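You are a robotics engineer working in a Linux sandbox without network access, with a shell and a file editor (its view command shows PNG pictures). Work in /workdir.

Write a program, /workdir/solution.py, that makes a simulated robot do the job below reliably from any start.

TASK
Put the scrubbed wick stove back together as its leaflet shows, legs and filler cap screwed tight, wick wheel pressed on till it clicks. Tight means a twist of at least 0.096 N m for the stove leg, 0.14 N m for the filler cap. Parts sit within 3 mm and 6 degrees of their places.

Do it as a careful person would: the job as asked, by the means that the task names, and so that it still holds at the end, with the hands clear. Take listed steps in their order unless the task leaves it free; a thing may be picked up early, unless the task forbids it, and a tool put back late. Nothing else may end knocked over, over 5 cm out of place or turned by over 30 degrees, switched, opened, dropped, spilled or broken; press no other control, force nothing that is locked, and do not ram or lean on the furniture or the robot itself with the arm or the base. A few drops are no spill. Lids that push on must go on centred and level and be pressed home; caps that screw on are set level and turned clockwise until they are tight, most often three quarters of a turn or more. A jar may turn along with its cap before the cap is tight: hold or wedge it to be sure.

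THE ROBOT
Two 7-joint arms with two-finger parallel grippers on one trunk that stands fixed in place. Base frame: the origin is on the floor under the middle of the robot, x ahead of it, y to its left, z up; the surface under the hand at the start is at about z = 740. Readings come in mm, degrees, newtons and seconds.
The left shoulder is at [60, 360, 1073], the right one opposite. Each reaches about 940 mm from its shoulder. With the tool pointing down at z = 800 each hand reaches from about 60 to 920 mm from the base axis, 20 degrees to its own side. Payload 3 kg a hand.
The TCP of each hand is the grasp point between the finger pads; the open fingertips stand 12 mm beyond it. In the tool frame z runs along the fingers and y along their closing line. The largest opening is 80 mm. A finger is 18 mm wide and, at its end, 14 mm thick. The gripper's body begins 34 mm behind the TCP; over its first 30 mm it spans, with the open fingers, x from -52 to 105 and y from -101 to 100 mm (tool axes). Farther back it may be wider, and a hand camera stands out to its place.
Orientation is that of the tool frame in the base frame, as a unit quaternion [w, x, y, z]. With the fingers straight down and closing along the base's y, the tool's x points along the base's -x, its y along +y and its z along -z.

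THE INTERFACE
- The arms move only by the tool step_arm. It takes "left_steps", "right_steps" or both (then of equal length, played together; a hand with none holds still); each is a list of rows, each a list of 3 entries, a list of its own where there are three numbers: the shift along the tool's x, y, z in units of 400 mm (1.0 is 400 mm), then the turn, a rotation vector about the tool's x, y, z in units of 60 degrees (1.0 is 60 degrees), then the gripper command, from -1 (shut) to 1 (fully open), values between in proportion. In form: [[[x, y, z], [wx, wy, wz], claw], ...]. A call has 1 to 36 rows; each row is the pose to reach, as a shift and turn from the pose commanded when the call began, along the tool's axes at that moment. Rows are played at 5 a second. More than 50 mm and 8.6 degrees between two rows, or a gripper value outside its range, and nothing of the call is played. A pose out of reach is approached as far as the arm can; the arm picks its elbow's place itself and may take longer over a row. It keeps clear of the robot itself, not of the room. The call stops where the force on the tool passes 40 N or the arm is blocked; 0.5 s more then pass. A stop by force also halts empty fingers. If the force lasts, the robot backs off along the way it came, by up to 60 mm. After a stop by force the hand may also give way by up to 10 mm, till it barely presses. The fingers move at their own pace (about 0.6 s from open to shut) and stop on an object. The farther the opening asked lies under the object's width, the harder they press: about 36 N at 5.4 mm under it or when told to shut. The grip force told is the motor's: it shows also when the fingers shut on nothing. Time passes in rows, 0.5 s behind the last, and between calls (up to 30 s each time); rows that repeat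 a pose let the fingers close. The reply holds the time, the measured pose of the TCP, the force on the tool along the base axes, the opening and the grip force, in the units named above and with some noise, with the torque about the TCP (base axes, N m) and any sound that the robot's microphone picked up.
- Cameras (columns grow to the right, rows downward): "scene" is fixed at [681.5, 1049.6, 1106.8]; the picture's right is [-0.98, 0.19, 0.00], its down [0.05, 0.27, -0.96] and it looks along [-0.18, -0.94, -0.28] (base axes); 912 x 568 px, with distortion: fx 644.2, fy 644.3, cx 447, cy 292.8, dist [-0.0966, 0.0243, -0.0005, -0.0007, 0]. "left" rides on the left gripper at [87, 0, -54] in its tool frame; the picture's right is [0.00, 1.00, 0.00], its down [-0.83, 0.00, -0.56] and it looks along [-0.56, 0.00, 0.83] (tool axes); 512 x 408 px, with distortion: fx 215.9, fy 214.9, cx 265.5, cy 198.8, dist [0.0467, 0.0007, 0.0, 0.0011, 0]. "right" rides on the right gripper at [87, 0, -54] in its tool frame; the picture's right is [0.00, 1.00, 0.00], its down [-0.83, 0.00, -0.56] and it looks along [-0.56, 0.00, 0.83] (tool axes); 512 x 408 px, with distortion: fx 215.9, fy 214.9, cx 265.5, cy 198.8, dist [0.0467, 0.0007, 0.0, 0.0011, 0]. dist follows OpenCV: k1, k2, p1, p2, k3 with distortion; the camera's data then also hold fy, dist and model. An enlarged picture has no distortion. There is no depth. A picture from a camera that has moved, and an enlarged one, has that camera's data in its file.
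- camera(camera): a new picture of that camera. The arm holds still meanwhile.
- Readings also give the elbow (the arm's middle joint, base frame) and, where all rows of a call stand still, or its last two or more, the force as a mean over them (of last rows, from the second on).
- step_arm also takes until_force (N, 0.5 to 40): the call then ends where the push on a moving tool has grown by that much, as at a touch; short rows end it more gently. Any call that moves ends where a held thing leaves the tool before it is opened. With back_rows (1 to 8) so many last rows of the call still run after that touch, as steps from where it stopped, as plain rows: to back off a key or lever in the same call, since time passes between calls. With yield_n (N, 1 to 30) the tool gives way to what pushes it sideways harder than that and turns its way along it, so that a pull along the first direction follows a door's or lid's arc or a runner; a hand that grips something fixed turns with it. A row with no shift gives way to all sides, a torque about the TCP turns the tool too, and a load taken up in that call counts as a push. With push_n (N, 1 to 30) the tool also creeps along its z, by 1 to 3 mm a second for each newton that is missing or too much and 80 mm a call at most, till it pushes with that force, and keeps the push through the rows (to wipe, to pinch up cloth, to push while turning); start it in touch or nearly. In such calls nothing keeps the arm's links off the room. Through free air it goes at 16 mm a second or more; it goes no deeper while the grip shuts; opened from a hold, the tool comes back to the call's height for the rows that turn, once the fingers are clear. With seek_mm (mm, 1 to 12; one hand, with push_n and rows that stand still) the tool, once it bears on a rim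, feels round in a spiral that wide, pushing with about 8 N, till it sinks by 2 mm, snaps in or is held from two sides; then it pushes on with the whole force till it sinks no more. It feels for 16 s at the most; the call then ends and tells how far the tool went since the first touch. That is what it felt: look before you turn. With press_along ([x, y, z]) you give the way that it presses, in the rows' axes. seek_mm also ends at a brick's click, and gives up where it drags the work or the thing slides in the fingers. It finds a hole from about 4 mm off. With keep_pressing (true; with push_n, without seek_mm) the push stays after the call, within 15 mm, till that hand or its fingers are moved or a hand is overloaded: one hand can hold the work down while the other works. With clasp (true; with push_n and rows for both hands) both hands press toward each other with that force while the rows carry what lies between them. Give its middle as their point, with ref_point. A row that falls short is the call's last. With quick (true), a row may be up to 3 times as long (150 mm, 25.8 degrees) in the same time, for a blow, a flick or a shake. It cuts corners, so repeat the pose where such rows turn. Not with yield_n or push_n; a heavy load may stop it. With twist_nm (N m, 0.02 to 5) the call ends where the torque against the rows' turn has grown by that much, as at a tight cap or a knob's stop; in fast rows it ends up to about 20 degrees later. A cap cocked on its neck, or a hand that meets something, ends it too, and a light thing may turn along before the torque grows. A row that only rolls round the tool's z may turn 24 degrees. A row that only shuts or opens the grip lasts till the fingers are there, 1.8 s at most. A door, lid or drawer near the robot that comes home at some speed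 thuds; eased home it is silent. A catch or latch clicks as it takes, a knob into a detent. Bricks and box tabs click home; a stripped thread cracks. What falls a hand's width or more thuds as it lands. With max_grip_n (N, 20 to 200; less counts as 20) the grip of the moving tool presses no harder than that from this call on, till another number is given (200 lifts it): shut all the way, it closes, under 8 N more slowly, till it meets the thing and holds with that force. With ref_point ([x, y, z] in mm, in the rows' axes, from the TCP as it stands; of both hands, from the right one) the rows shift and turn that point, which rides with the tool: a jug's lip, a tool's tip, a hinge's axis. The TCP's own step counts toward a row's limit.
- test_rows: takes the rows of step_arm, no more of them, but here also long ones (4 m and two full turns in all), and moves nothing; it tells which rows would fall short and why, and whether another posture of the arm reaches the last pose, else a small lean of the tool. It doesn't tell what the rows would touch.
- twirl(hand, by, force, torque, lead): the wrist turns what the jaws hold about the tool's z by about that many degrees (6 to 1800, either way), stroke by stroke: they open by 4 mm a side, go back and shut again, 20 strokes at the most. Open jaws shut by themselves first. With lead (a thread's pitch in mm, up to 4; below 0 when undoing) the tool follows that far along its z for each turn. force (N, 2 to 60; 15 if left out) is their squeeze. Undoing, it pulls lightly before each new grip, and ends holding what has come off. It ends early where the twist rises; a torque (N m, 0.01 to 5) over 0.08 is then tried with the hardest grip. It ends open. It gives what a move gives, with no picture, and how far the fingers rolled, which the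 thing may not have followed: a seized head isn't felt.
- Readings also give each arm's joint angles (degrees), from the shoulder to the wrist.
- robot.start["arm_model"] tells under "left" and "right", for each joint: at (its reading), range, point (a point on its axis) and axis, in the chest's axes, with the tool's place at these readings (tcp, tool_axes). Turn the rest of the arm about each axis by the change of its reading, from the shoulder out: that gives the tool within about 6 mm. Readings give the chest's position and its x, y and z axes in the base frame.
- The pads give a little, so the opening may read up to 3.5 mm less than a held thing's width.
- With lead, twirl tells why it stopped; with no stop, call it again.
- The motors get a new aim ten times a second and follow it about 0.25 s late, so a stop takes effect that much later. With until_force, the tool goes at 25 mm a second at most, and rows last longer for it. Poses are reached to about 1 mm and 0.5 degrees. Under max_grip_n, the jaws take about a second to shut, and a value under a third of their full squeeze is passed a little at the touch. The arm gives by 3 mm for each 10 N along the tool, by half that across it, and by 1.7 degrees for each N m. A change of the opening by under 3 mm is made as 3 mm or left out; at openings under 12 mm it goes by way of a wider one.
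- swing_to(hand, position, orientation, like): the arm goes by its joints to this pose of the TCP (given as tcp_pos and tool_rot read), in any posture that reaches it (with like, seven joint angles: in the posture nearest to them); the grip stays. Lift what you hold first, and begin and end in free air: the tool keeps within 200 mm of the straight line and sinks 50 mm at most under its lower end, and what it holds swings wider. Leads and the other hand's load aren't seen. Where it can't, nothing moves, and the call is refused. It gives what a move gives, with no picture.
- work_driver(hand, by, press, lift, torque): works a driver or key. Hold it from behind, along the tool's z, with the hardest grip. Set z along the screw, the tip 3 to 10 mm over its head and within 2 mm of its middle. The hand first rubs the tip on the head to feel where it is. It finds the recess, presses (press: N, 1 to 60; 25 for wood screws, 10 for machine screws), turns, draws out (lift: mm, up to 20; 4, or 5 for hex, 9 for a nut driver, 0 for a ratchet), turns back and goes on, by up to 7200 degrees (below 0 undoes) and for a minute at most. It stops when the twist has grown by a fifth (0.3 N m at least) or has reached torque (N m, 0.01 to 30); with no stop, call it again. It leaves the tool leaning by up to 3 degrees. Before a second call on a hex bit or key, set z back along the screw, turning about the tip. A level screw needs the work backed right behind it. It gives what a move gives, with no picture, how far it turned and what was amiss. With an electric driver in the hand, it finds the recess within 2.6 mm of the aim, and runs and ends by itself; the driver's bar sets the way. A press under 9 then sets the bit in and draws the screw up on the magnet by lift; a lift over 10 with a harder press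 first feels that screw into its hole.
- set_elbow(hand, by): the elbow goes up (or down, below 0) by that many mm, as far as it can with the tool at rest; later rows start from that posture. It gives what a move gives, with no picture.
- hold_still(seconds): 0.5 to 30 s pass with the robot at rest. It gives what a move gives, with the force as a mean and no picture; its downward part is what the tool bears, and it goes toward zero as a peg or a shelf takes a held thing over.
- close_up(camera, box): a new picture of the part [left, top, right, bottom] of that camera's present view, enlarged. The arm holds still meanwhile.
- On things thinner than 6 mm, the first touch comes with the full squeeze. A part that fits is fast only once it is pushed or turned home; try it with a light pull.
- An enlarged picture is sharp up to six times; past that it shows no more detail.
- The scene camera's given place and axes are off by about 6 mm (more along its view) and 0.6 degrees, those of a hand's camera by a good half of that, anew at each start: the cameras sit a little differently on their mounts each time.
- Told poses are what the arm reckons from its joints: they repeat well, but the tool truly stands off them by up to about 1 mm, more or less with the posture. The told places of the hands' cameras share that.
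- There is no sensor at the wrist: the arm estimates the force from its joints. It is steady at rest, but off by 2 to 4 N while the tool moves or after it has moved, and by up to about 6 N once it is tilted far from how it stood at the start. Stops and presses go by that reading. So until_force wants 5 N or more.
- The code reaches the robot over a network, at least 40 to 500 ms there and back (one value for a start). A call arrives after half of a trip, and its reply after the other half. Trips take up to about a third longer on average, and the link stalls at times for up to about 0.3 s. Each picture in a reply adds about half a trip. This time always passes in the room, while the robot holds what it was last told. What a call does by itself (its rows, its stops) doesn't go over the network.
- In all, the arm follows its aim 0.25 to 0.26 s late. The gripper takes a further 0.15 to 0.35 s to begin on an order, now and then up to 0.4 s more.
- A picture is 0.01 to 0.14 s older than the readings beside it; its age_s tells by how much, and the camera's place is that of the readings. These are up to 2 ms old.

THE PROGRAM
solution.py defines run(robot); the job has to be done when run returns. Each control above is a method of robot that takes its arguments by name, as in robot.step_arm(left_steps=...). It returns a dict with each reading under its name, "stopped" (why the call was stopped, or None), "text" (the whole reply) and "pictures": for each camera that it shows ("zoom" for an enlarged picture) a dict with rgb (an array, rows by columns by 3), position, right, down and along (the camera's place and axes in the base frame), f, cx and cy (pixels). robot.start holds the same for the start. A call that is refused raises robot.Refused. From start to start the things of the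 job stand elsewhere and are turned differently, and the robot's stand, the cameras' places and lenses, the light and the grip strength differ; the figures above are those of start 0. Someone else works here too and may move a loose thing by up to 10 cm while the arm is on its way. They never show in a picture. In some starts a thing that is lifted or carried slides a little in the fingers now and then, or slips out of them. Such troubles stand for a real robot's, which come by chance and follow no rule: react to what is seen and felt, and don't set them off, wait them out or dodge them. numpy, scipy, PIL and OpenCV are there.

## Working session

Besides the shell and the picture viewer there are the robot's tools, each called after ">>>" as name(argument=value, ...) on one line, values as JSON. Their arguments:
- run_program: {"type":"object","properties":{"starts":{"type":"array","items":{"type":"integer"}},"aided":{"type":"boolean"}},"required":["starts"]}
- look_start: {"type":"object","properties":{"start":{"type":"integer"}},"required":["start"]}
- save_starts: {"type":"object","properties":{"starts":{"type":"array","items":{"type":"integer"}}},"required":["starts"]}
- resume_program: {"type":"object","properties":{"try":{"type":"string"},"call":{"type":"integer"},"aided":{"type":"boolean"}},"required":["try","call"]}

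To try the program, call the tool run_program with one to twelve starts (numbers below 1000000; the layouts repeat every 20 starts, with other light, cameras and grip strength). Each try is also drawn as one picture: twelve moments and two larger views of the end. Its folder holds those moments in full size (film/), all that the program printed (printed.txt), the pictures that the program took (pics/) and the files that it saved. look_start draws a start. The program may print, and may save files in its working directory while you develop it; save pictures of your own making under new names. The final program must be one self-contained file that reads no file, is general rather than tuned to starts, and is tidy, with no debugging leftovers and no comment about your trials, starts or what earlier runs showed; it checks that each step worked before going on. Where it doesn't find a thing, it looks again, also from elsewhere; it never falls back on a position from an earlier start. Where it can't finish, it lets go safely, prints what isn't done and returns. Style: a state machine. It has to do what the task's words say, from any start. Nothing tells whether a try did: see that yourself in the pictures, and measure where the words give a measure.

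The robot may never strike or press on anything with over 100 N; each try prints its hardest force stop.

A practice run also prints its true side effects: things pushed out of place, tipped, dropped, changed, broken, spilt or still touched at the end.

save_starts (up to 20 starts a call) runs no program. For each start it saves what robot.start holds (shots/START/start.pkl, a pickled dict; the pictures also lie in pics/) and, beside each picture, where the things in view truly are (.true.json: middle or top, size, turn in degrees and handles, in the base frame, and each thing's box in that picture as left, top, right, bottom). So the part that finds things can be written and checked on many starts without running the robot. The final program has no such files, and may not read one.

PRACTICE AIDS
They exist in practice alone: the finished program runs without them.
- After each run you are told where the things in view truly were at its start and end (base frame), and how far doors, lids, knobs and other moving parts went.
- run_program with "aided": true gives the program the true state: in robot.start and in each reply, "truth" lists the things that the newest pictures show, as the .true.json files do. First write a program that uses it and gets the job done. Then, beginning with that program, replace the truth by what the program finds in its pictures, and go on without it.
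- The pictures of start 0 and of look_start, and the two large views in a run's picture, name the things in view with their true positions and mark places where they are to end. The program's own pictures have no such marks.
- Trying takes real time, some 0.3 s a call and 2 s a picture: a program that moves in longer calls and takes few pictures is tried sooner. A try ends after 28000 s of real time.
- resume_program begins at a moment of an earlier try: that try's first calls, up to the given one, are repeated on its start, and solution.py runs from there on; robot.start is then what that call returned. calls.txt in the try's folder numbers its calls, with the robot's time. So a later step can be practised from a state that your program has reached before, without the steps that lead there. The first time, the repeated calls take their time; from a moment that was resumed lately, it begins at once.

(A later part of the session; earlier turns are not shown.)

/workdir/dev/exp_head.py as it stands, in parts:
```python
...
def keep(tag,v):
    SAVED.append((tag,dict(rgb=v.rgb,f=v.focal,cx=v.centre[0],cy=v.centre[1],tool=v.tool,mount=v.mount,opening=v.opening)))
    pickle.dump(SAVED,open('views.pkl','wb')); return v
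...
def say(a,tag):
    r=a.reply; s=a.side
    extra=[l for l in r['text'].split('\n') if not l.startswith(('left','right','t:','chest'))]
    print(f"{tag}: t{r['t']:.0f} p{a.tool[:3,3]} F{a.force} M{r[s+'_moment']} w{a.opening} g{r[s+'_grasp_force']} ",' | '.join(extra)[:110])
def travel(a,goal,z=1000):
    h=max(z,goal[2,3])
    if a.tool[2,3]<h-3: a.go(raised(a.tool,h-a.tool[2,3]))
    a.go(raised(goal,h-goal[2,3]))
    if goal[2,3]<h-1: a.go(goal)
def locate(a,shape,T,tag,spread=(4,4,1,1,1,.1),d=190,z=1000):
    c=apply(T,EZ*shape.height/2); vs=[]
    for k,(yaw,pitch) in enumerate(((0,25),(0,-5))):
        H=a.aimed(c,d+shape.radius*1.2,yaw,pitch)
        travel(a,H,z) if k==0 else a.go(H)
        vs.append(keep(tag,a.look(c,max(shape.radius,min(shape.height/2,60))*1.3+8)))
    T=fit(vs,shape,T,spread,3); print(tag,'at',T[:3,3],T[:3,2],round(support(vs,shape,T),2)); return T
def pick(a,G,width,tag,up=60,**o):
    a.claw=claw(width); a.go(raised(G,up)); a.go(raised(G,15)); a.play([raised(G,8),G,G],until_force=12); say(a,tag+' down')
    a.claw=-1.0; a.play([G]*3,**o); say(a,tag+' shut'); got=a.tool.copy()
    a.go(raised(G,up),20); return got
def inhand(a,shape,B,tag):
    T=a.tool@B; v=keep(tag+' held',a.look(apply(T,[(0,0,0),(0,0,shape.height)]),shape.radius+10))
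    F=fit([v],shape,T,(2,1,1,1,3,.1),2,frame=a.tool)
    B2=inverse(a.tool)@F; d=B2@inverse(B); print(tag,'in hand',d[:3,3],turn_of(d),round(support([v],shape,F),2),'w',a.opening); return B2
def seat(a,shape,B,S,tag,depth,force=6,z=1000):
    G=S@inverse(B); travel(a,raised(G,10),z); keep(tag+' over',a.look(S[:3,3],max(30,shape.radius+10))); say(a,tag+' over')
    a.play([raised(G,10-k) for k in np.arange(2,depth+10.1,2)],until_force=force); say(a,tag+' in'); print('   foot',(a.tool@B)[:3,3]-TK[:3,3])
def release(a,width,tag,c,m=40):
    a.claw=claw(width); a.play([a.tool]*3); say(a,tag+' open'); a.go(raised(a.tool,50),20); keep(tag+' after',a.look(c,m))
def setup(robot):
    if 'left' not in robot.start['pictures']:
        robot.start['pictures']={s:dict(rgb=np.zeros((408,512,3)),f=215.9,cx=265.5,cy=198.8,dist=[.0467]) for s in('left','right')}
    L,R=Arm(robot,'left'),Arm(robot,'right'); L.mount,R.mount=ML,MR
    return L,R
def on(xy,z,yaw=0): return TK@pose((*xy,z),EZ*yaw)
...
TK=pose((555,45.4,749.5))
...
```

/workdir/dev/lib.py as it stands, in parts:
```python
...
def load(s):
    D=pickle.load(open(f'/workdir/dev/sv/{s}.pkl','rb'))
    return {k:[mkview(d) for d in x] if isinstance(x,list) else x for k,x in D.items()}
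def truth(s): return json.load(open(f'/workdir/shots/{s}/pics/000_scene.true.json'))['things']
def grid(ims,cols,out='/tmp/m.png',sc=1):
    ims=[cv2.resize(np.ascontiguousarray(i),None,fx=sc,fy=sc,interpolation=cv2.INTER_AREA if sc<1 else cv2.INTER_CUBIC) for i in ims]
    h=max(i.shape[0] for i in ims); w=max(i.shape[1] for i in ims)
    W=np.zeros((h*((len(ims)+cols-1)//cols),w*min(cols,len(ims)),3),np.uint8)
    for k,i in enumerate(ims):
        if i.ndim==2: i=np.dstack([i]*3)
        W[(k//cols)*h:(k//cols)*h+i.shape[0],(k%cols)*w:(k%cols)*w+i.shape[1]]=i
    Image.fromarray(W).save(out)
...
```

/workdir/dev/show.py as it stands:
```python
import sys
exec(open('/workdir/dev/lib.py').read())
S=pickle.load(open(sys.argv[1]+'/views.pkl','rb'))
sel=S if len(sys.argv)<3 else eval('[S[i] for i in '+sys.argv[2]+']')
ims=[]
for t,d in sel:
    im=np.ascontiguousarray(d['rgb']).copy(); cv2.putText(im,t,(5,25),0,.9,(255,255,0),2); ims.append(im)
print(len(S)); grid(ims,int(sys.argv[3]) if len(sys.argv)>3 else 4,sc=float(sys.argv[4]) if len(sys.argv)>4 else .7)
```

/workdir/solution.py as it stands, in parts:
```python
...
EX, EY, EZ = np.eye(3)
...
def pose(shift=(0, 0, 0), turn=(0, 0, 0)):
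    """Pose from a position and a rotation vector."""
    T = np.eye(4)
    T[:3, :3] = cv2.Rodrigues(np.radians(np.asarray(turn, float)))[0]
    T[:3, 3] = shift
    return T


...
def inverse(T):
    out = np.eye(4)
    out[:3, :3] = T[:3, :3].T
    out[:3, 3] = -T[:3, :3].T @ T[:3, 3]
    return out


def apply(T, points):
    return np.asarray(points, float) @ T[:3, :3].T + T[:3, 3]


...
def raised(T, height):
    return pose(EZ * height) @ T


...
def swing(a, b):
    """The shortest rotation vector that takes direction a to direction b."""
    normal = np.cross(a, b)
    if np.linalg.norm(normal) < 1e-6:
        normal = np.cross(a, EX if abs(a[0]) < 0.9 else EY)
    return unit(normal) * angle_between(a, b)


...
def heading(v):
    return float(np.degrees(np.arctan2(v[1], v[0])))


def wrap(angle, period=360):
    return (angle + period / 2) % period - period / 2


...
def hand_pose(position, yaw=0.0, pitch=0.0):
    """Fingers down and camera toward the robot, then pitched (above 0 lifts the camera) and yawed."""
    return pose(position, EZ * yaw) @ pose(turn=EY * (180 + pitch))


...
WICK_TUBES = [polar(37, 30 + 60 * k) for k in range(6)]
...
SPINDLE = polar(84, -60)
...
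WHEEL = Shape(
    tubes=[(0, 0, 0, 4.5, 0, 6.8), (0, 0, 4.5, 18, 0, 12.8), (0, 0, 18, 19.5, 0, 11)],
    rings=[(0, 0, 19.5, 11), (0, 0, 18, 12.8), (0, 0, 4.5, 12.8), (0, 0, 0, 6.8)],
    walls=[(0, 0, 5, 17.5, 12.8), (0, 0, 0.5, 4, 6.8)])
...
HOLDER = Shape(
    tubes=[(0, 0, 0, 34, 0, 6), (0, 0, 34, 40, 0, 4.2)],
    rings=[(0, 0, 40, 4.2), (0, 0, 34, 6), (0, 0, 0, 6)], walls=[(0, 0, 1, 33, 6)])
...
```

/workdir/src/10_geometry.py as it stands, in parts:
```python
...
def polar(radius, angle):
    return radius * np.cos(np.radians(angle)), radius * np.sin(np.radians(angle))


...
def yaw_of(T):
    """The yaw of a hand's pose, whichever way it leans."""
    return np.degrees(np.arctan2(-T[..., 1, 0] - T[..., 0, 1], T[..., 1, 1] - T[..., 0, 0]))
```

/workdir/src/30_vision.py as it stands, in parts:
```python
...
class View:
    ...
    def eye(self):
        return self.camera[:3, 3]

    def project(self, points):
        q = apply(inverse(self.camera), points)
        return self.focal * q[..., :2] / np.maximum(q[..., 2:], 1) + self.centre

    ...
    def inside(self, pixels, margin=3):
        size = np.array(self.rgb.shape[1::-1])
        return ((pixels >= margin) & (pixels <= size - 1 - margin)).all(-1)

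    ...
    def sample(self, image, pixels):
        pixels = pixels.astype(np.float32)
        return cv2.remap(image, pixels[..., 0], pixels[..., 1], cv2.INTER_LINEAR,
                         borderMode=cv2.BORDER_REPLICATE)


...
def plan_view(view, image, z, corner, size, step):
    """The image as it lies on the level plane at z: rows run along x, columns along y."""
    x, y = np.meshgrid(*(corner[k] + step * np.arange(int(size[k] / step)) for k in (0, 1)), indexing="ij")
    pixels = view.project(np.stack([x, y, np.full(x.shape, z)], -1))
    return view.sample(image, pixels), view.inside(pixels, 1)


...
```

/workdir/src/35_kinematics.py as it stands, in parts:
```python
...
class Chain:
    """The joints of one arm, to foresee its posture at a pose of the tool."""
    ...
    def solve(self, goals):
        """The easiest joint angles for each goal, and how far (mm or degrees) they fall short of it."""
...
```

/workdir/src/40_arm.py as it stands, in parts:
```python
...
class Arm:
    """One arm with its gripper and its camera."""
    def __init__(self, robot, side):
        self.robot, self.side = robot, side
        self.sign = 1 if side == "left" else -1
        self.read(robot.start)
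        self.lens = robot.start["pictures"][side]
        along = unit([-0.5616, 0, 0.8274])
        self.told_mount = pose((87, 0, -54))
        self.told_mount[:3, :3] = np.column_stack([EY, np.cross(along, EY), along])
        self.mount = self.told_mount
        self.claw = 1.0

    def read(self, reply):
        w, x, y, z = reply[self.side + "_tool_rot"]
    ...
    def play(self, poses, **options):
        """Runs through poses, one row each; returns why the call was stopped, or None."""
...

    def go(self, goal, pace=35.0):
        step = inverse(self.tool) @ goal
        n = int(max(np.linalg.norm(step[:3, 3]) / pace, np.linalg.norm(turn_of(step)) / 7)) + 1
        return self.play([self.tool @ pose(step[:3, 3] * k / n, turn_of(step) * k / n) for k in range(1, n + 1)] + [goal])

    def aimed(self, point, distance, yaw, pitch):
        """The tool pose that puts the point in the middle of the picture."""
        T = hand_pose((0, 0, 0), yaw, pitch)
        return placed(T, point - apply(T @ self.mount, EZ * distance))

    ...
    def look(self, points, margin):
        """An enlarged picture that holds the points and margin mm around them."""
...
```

```bash
cd /workdir && python3 - <<'E'
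p='src/40_arm.py'
s=open(p).read()
old=s[s.index("    def go(self"):s.index("    def aimed")]
new='''    def unwound(self, T, last_joint):
        """The yaw of a pose, counted on past a half turn as the last joint is."""
        near = heading(T[:3, 3] - self.chain.points[0]) + last_joint * np.sign(self.chain.axes[6, 2])
        return near + wrap(yaw_of(T) - near)

    def route(self, goals, pace):
        """Rows through the goals; the hand yaws the way round that its last joint allows."""
        last_joints = [self.joints[6], *self.chain.solve(goals)[0][:, 6]]
        keys = [np.hstack([T[:3, 3], swing(-EZ, T[:3, 2]), self.unwound(T, joint)])
                for T, joint in zip([self.tool, *goals], last_joints)]
        rows = []
        for a, b in zip(keys, keys[1:]):
            count = int(max(np.linalg.norm((b - a)[:3]) / pace, np.linalg.norm((b - a)[3:]) / 7.5)) + 1
            rows += [pose(k[:3], k[3:6]) @ hand_pose((0, 0, 0), k[6]) for k in np.linspace(a, b, count + 1)[1:]]
        return rows

    def go(self, *goals, pace=40.0):
        return self.play(self.route(goals, pace) + [goals[-1]])

'''
s=s.replace(old,new).replace('''        self.claw = 1.0
''','''        self.claw = 1.0
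        self.chain = Chain(robot.start, side)
''')
open(p,'w').write(s)
import pickle
st=pickle.load(open('shots/0/start.pkl','rb'))
p='dev/exp_head.py'
s=open(p).read()
s=s.replace("    L,R=Arm(robot,'left')",f"    robot.start['arm_model']={st['arm_model']!r}\n    L,R=Arm(robot,'left')").replace("a.go(raised(G,up),20)","a.go(raised(G,up),pace=20)").replace("a.go(raised(a.tool,50),20)","a.go(raised(a.tool,50),pace=20)")
open(p,'w').write(s)
E
cat > dev/exp2.py <<'E'
def best_seat(B,xy,z,want):
    y=min(range(0,360,2),key=lambda y:abs(wrap(yaw_of(on(xy,z,y)@inverse(B))-want))); return on(xy,z,y)
def run(robot):
    L,R=setup(robot)
    travel(R,hand_pose((450,-200,1100)))
    L.go(hand_pose((450,620,1150)))
    W=pose((433.16,250.51,752.12),swing(EZ,(-1,-.06,0)))
    c=apply(W,EZ*12); yaw=heading(W[:3,2])%360
    travel(R,hand_pose(c+EZ*250,yaw,43)); print(R.joints)
    G=pick(R,hand_pose(c+EZ*5.5+W[:3,2]*4,yaw,43),44,'wheel',up=200); B=inhand(R,WHEEL,inverse(G)@W,'wheel')
    seat(R,WHEEL,B,best_seat(B,SPINDLE,67,100),'wheel',20,force=8); print(R.joints)
    keep('wheel set',R.look(apply(TK,(*SPINDLE,65)),30))
    G=R.tool.copy()
    R.play([raised(G,-k) for k in np.arange(1,22,1)],until_force=32); say(R,'press'); print('   foot',(R.tool@B)[:3,3]-TK[:3,3],R.reply['text'][-200:])
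    keep('wheel set',R.look(apply(TK,(*SPINDLE,65)),30))
    release(R,40,'wheel',apply(TK,(*SPINDLE,70)))
    travel(R,hand_pose((450,-480,1100)))
    for k,p in enumerate([(519,230,750),(534,316,750),(570,298,750),(458,196,750),(426,372,740),(510,492,740)]):
        T=locate(L,HOLDER,pose(p),'holder',d=230 if k<4 else 290)
        yaw,pitch=[(0,0),(-120,0),(0,0),(0,0),(0,0),(-90,25)][k]
        G=hand_pose(T[:3,3]+EZ*37,yaw,pitch)
        if k==4: G=hand_pose(T[:3,3]+EZ*37,0,-12)
        if k==5: G=hand_pose(T[:3,3]+EZ*37,-90,-25)
        travel(L,raised(G,200)); G=pick(L,G,26,'holder',up=170); B=inhand(L,HOLDER,inverse(G)@T,'holder')
        xy=WICK_TUBES[k]; want=wrap(heading(xy)+90+50,180)-50
        seat(L,HOLDER,B,best_seat(B,xy,72,want),'holder',30,force=6,z=960); release(L,20,'holder',apply(TK,(*xy,75)))
    L.go(raised(L.tool,100))
E
cat src/[1-4]*.py dev/exp_head.py dev/exp2.py > solution.py
```

```text
(no output)
```

>>> resume_program(try="010_start0", call=42)

```text
start 0: the program crashed; ended at 214 s after 57 calls; force stops 1, the hardest at 140 N; side effects: stove leg0 is still touched; picture: runs/013_start0/film.png
truly, at the start (base frame, mm): brass wick holder middle [534.0, 316.0, 770.0], turned -107.0 degrees; brass wick holder middle [570.0, 298.0, 770.0], turned 176.0 degrees; brass wick holder middle [510.0, 492.0, 760.0], turned -1.0 degrees; brass wick holder middle [458.0, 196.0, 770.0], turned 116.0 degrees; brass wick holder middle [426.0, 372.0, 760.0], turned 0.0 degrees; brass wick holder middle [519.0, 230.0, 770.0], turned -107.0 degrees; wick trough middle [525.0, -155.0, 762.0], turned -90.0 degrees; narrow flame sleeve middle [643.0, 227.0, 785.0], turned -118.0 degrees; wide flame sleeve middle [760.0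, 154.0, 786.0], turned -113.0 degrees; chimney jacket middle [756.0, 5.0, 798.0], turned 93.0 degrees; flame spreader middle [495.0, -280.0, 762.0], turned -90.0 degrees; stove top plate middle [725.0, 421.0, 757.0], turned 89.0 degrees; pot stand middle [736.0, -364.0, 766.0], turned -4.0 degrees; fuel strainer middle [571.0, -273.0, 761.0], turned -128.0 degrees; stove leg middle [495.0, 350.0, 823.0], turned -90.0 degrees; stove leg middle [495.0, 400.0, 823.0], turned -90.0 degrees
truly, at the end (base frame, mm): brass wick holder middle [534.0, 316.0, 770.0], turned -107.0 degrees; brass wick holder middle [570.0, 298.0, 770.0], turned 176.0 degrees; brass wick holder middle [510.0, 492.0, 760.0], turned -1.0 degrees; brass wick holder middle [458.0, 196.0, 770.0], turned 116.0 degrees; brass wick holder middle [426.0, 372.0, 760.0], turned 0.0 degrees; brass wick holder middle [586.0, 64.0, 822.0], turned -169.0 degrees; wick trough middle [525.0, -155.0, 762.0], turned -90.0 degrees; narrow flame sleeve middle [643.0, 227.0, 785.0], turned -118.0 degrees; wide flame sleeve middle [760.0, 154.0, 786.0], turned -113.0 degrees; chimney jacket middle [756.0, 5.0, 798.0], turned 93.0 degrees; flame spreader middle [495.0, -280.0, 762.0], turned -90.0 degrees; stove top plate middle [725.0, 421.0, 757.0], turned 89.0 degrees; pot stand middle [736.0, -364.0, 766.0], turned -4.0 degrees; stove leg middle [495.0, 350.0, 823.0], turned -90.0 degrees; stove leg middle [495.0, 400.0, 823.0], turned -90.0 degrees; stove leg middle [495.0, 450.0, 823.0], turned -90.0 degrees
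14.1   32.1   27.8 -113.9]
press: t156 p[597.9 -32.7 821.9] F[ 2.6  2.5 -0.7] M[0.09, 0.08, 0.34] w25.1 g36.4  heard: snap | stopped in row 15 (right hand): the force on the tool changed by as much as was asked; the comma
   foot [ 41.97 -72.18  56.21] 001], [0.0, 0.0001, 1.0]]
heard: snap
stopped in row 15 (right hand): the force on the tool changed by as much as was asked; the commanded pose now lies on the row's line, as far along as the tool got
wheel open: t158 p[597.9 -34.1 821.9] F[ 0.9 -0.6 -0.6] M[0.02, 0.22, 0.24] w40.3 g0.1  
holder at [520.34 230.64 748.82] [-0.05 -0.    1.  ] 0.63
holder down: t181 p[520.4 230.3 785.3] F[-0.2  1.5  0. ] M[-0.06, 0.06, 0.03] w26.1 g0.0  
holder shut: t183 p[520.4 230.4 785.4] F[-0.3  1.5  0.1] M[-0.01, 0.09, 0.08] w10.6 g35.8  
holder in hand [0.96 0.16 0.24] [ 0.15 -2.56  0.  ] 0.72 w 10.6
holder over: t191 p[588.3  60.8 867.9] F[-0.2  1.8 -0.5] M[-0.05, 0.06, -0.01] w10.6 g36.0  
holder in: t194 p[588.8  60.9 855.3] F[0.2 0.4 0.2] M[-0.1, 0.1, -0.01] w10.6 g35.7  stopped in row 10 (left hand): the force on the tool changed by as much as was asked; the commanded pose now l
   foot [32.57 18.46 69.14]
holder open: t195 p[588.6  61.6 854.6] F[-0.3  0.7 -0.1] M[0.13, -0.01, 0.09] w20.8 g0.1  
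holder at [534.04 316.59 749.19] [-0.03  0.    1.  ] 0.63
Traceback (most recent call last):
  File "solution.py", line 643, in run
    travel(L,raised(G,200)); G=pick(L,G,26,'holder',up=170); B=inhand(L,HOLDER,inverse(G)@T,'holder')
                               ~~~~^^^^^^^^^^^^^^^^^^^^^^^^
  File "solution.py", line 595, in pick
    a.claw=claw(width); a.go(raised(G,up)); a.go(raised(G,15)); a.play([raised(G,8),G,G],until_force=12); say(a,tag+' down')
                                                                ~~~~~~^^^^^^^^^^^^^^^^^^^^^^^^^^^^^^^^^^
  File "solution.py", line 511, in play
    reply = self.read(self.robot.step_arm(**{self.side + "_steps": rows}, **options))
                      ~~~~~~~~~~~~~~~~~~~^^^^^^^^^^^^^^^^^^^^^^^^^^^^^^^^^^^^^^^^^^^
Refused: row 1 steps farther than a row can; nothing moved
```

```bash
cd /workdir; head -9 runs/013_start0/printed.txt | cut -c1-160; python3 dev/show.py runs/013_start0 "range(12)" 4 .7
```

```text
[ 50.8  26.1  17.3 100.5 -63.7  51.2 -77.4]
wheel down: t138 p[417.1 250.1 757.5] F[ 0.9 -2.   2.7] M[0.07, -0.01, 0.34] w43.6 g0.0  
wheel shut: t139 p[417.2 249.9 757.7] F[0.9 0.1 2.3] M[-0.24, 0.1, 0.14] w25.1 g35.7  
wheel in hand [-0.08 -0.32  0.44] [-0.07  1.18  0.  ] 0.53 w 25.1
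wheel over: t149 p[598.1 -33.7 842.4] F[ 2.5 -0.5 -1.1] M[0.18, 0.05, 0.32] w25.1 g35.6  
wheel in: t152 p[597.7 -32.9 823.6] F[ 2.4 -0.6  0.8] M[0.01, 0.06, 0.25] w25.1 g36.2  stopped in row 12 (right hand): the force on the tool changed by as much 
   foot [ 41.73 -72.44  57.89]
[ -20.2   48.5   47.   114.1   32.1   27.8 -113.9]
press: t156 p[597.9 -32.7 821.9] F[ 2.6  2.5 -0.7] M[0.09, 0.08, 0.34] w25.1 g36.4  heard: snap | stopped in row 15 (right hand): the force on the tool changed 
12
```

View /tmp/m.png

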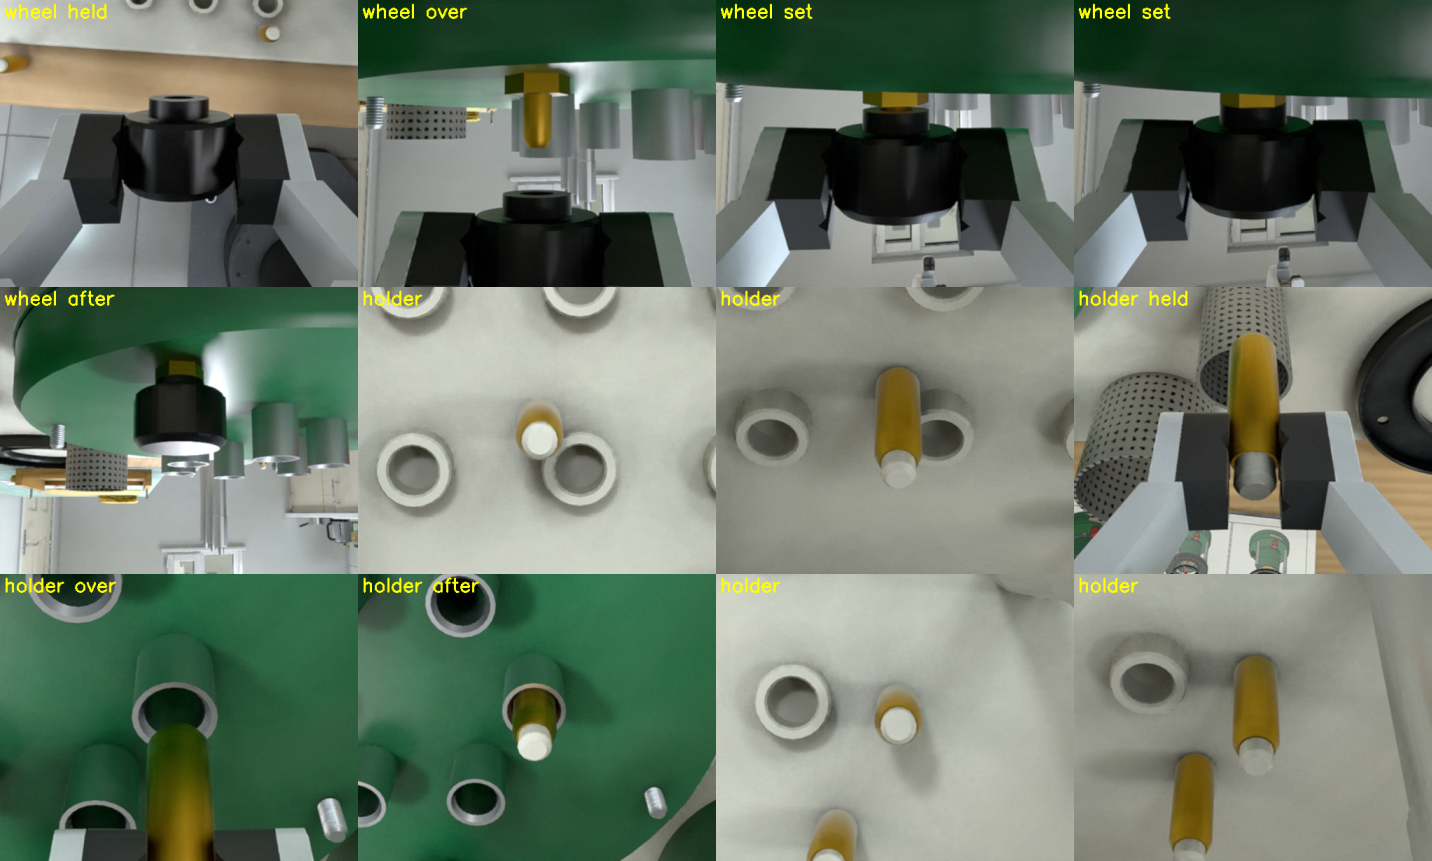

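```bash
cd /workdir
cat > /tmp/a.py <<'E'
exec(open('/workdir/dev/lib.py').read())
import collections
S={'brass wick holder':[(0,0,15)],'wick trough':[(*polar(r,a),4.3) for r in(45,59) for a in range(0,360,60)],'narrow flame sleeve':[(*polar(27,a),z) for a in range(0,360,40) for z in(30,50)],'wide flame sleeve':[(*polar(48,a),z) for a in range(0,360,40) for z in(30,50)],
'chimney jacket':[(*polar(58,a),60) for a in range(0,360,40)],'flame spreader':[(*polar(20,a),10) for a in range(0,360,60)],'stove top plate':[(*polar(80,a+7),3) for a in range(0,360,40)],'pot stand':[(*polar(71,a+7),12) for a in range(0,360,40)],'fuel strainer':[(*polar(7,a),20) for a in range(0,360,90)],'stove leg':[(0,0,z) for z in(30,60,90)],'legtop':[(*polar(6,a),135) for a in range(0,360,90)],'wick':[(0,0,39)]}
st=collections.defaultdict(list); mats=[]
for s in range(20):
    if s==1: continue
    D=load(s); tk=D['tankleft'][:3,3]
    for side,sg in(('left',1),('right',-1)):
      for v in D['survey'+side]:
        g=np.array([(x,y,0) for x in range(-100,180,10) for y in range(0,400,10)])*(1,sg,1)+tk
        px=v.project(g); c=v.sample(v.smooth,px[None])[0][v.inside(px)]
        c=c[np.argsort(c.min(1))[int(len(c)*.6):int(len(c)*.9)]]; white=np.median(c,0); mats.append(white)
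        def add(n,P):
            px=v.project(P); ok=v.inside(px)
            if ok.any():
                c=(v.sample(v.smooth,px[None])[0][ok]+4)/(white+4)
                st[n]+=list(np.column_stack([np.log(c[:,0]/c[:,1]),np.log(c[:,2]/c[:,1]),c.max(1)]))
        add('wood',np.array([(-135,y*sg,-10) for y in range(0,400,10)])+tk)
        for t in truth(s):
            if t['tilt']>3: continue
            foot=np.array([*t['centre'][:2],t['foot_top_z'][0]])
            add(t['name'],foot+S[t['name']])
            if 'leg' in t['name']: add('legtop',foot+S['legtop'])
            if 'holder' in t['name']: add('wick',foot+S['wick'])
print(np.percentile(mats,[0,50,100],axis=0))
for k,x in st.items():
    p=np.percentile(x,[3,20,50,80,97],axis=0); print(f'{k:22s}',p[:,0],p[:,1],p[:,2])
ims=[]
for s in (0,5,7,8,12,17):
    D=load(s); tk=D['tankleft'][:3,3]; acc=np.zeros((300,700,3),np.uint8)
    for v in [D['surveyleft'][1],D['surveyright'][1],D['surveyleft'][0],D['surveyright'][0]]:
        p,ok=plan_view(v,v.rgb,745,(tk[0]-200,tk[1]-700),(600,1400),2)
        y=tk[1]-700+2*np.arange(700); ok&=(abs(y-v.eye[1])<(180 if abs(v.eye[1]-tk[1])<200 else 999))[None]; acc[ok]=p[ok]
    ims.append(acc); print(s,tk)
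grid(ims,2)
E
python3 /tmp/a.py
```

```text
[[125.69 124.52 113.85]
 [161.41 157.07 140.81]
 [212.08 203.85 184.9 ]]
wood                   [0.03 0.15 0.16 0.17 0.21] [-0.57 -0.21 -0.19 -0.16 -0.04] [0.7  0.93 1.01 1.07 1.16]
brass wick holder      [-0.    0.04  0.22  0.25  0.3 ] [-1.9  -1.46 -0.9  -0.09  0.01] [0.58 0.67 0.72 0.83 1.15]
wick                   [-0.01 -0.01 -0.    0.    0.01] [-0.01  0.    0.01  0.01  0.02] [0.93 1.07 1.14 1.19 1.24]
narrow flame sleeve    [-0.02  0.    0.02  0.06  0.19] [-0.41 -0.16 -0.06 -0.03  0.  ] [0.16 0.25 0.45 0.54 0.68]
wide flame sleeve      [-0.01  0.01  0.02  0.05  0.16] [-0.23 -0.09 -0.04 -0.02 -0.  ] [0.26 0.35 0.49 0.6  0.7 ]
chimney jacket         [-1.26 -0.84 -0.47 -0.19 -0.03] [-0.78 -0.59 -0.39 -0.21 -0.09] [0.21 0.32 0.4  0.57 0.74]
stove top plate        [-0.1  -0.06 -0.03 -0.01  0.02] [-0.    0.04  0.07  0.1   0.14] [0.11 0.14 0.17 0.23 0.4 ]
stove leg              [-0.02 -0.01 -0.01 -0.    0.  ] [-0.02 -0.01 -0.01 -0.    0.06] [0.64 0.69 0.72 0.75 0.78]
legtop                 [-0.04 -0.03 -0.03 -0.02 -0.01] [0.05 0.08 0.09 0.1  0.11] [0.72 0.84 1.07 1.21 1.44]
wick trough            [-0.07 -0.06 -0.05 -0.05 -0.04] [0.09 0.1  0.11 0.12 0.13] [0.69 0.8  0.92 1.06 1.26]
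flame spreader         [0.19 0.21 0.22 0.24 0.26] [-1.68 -1.42 -1.13 -0.99 -0.79] [0.69 0.85 1.09 1.32 1.55]
pot stand              [-0.07 -0.04 -0.01  0.03  0.15] [-0.16 -0.02  0.04  0.08  0.13] [0.06 0.1  0.16 0.22 0.27]
fuel strainer          [-0.84 -0.69 -0.55 -0.45 -0.35] [0.49 0.54 0.59 0.68 0.96] [0.32 0.57 0.7  0.85 0.99]
0 [554.77  45.48 749.37]
5 [605.52  45.97 749.8 ]
7 [505.7  -54.22 750.72]
8 [505.5  -55.02 749.98]
12 [504.93  -4.96 749.89]
17 [605.41  -5.01 750.33]
```

View /tmp/m.png

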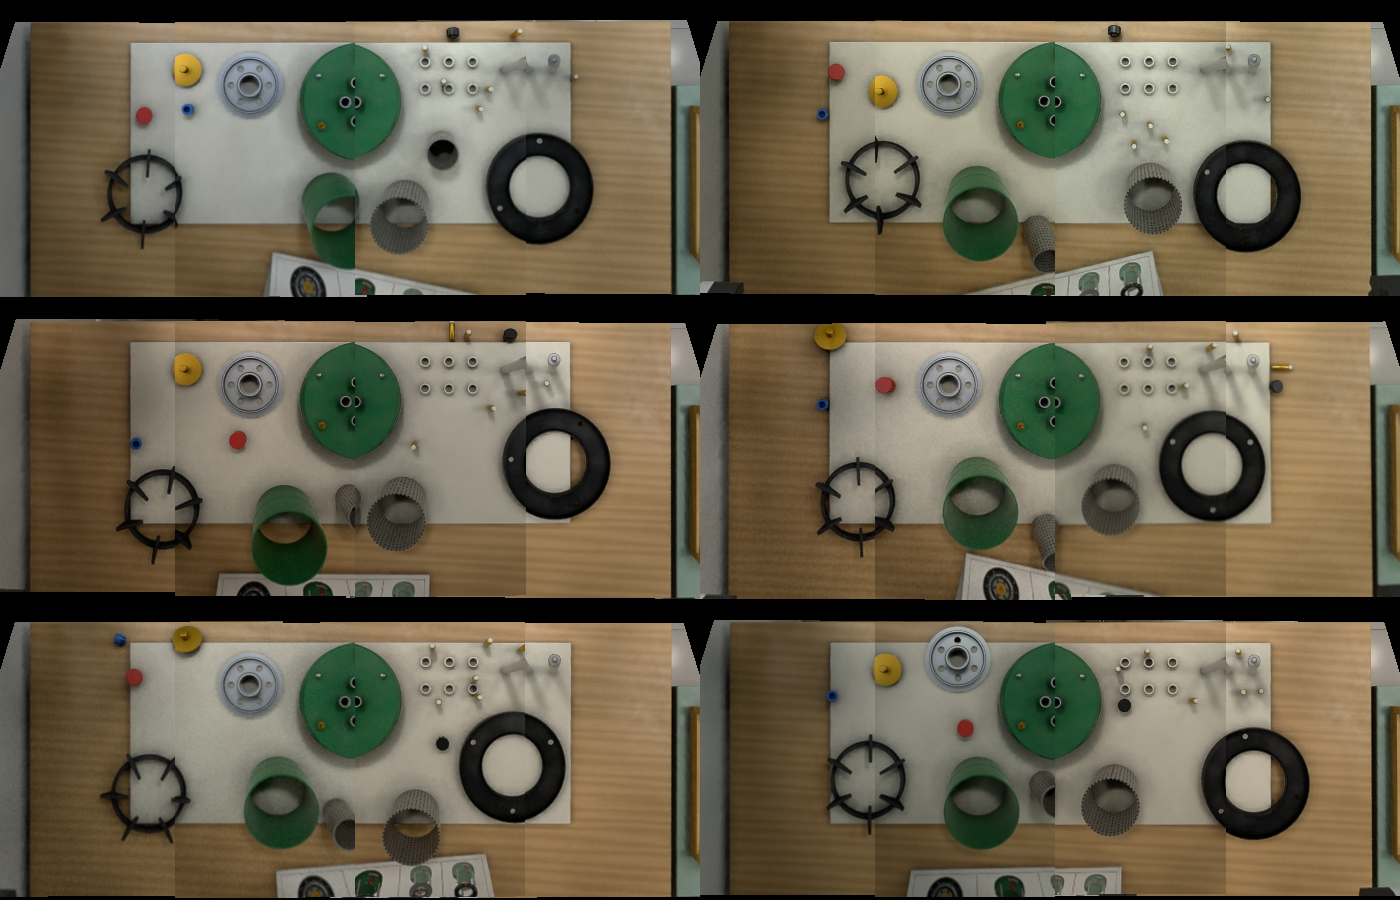

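```bash
cd /workdir && cat > /tmp/a.py <<'E'
exec(open('/workdir/dev/lib.py').read())
ims=[]
for s in (0,7,8,12,3,16):
    D=load(s); tk=D['tankleft'][:3,3]
    for side in('left','right'):
        vs=D['survey'+side]
        px=np.concatenate([v.smooth.reshape(-1,3) for v in vs]); lo=px.min(1); 
        white=np.median(px[(lo>np.percentile(lo,72))&(lo<np.percentile(lo,92))],0)
        v=vs[1] if side=='left' else vs[0]
        c=(cv2.GaussianBlur(v.smooth,(0,0),1)+4)/(white+4); b=np.log(c[...,2]/c[...,1]); a=np.log(c[...,0]/c[...,1])
        ims.append(np.clip(128+(b-a)*800,0,255).astype(np.uint8)[:300])
grid(ims,4,sc=.75)
E
python3 /tmp/a.py
```

```text
(no output)
```

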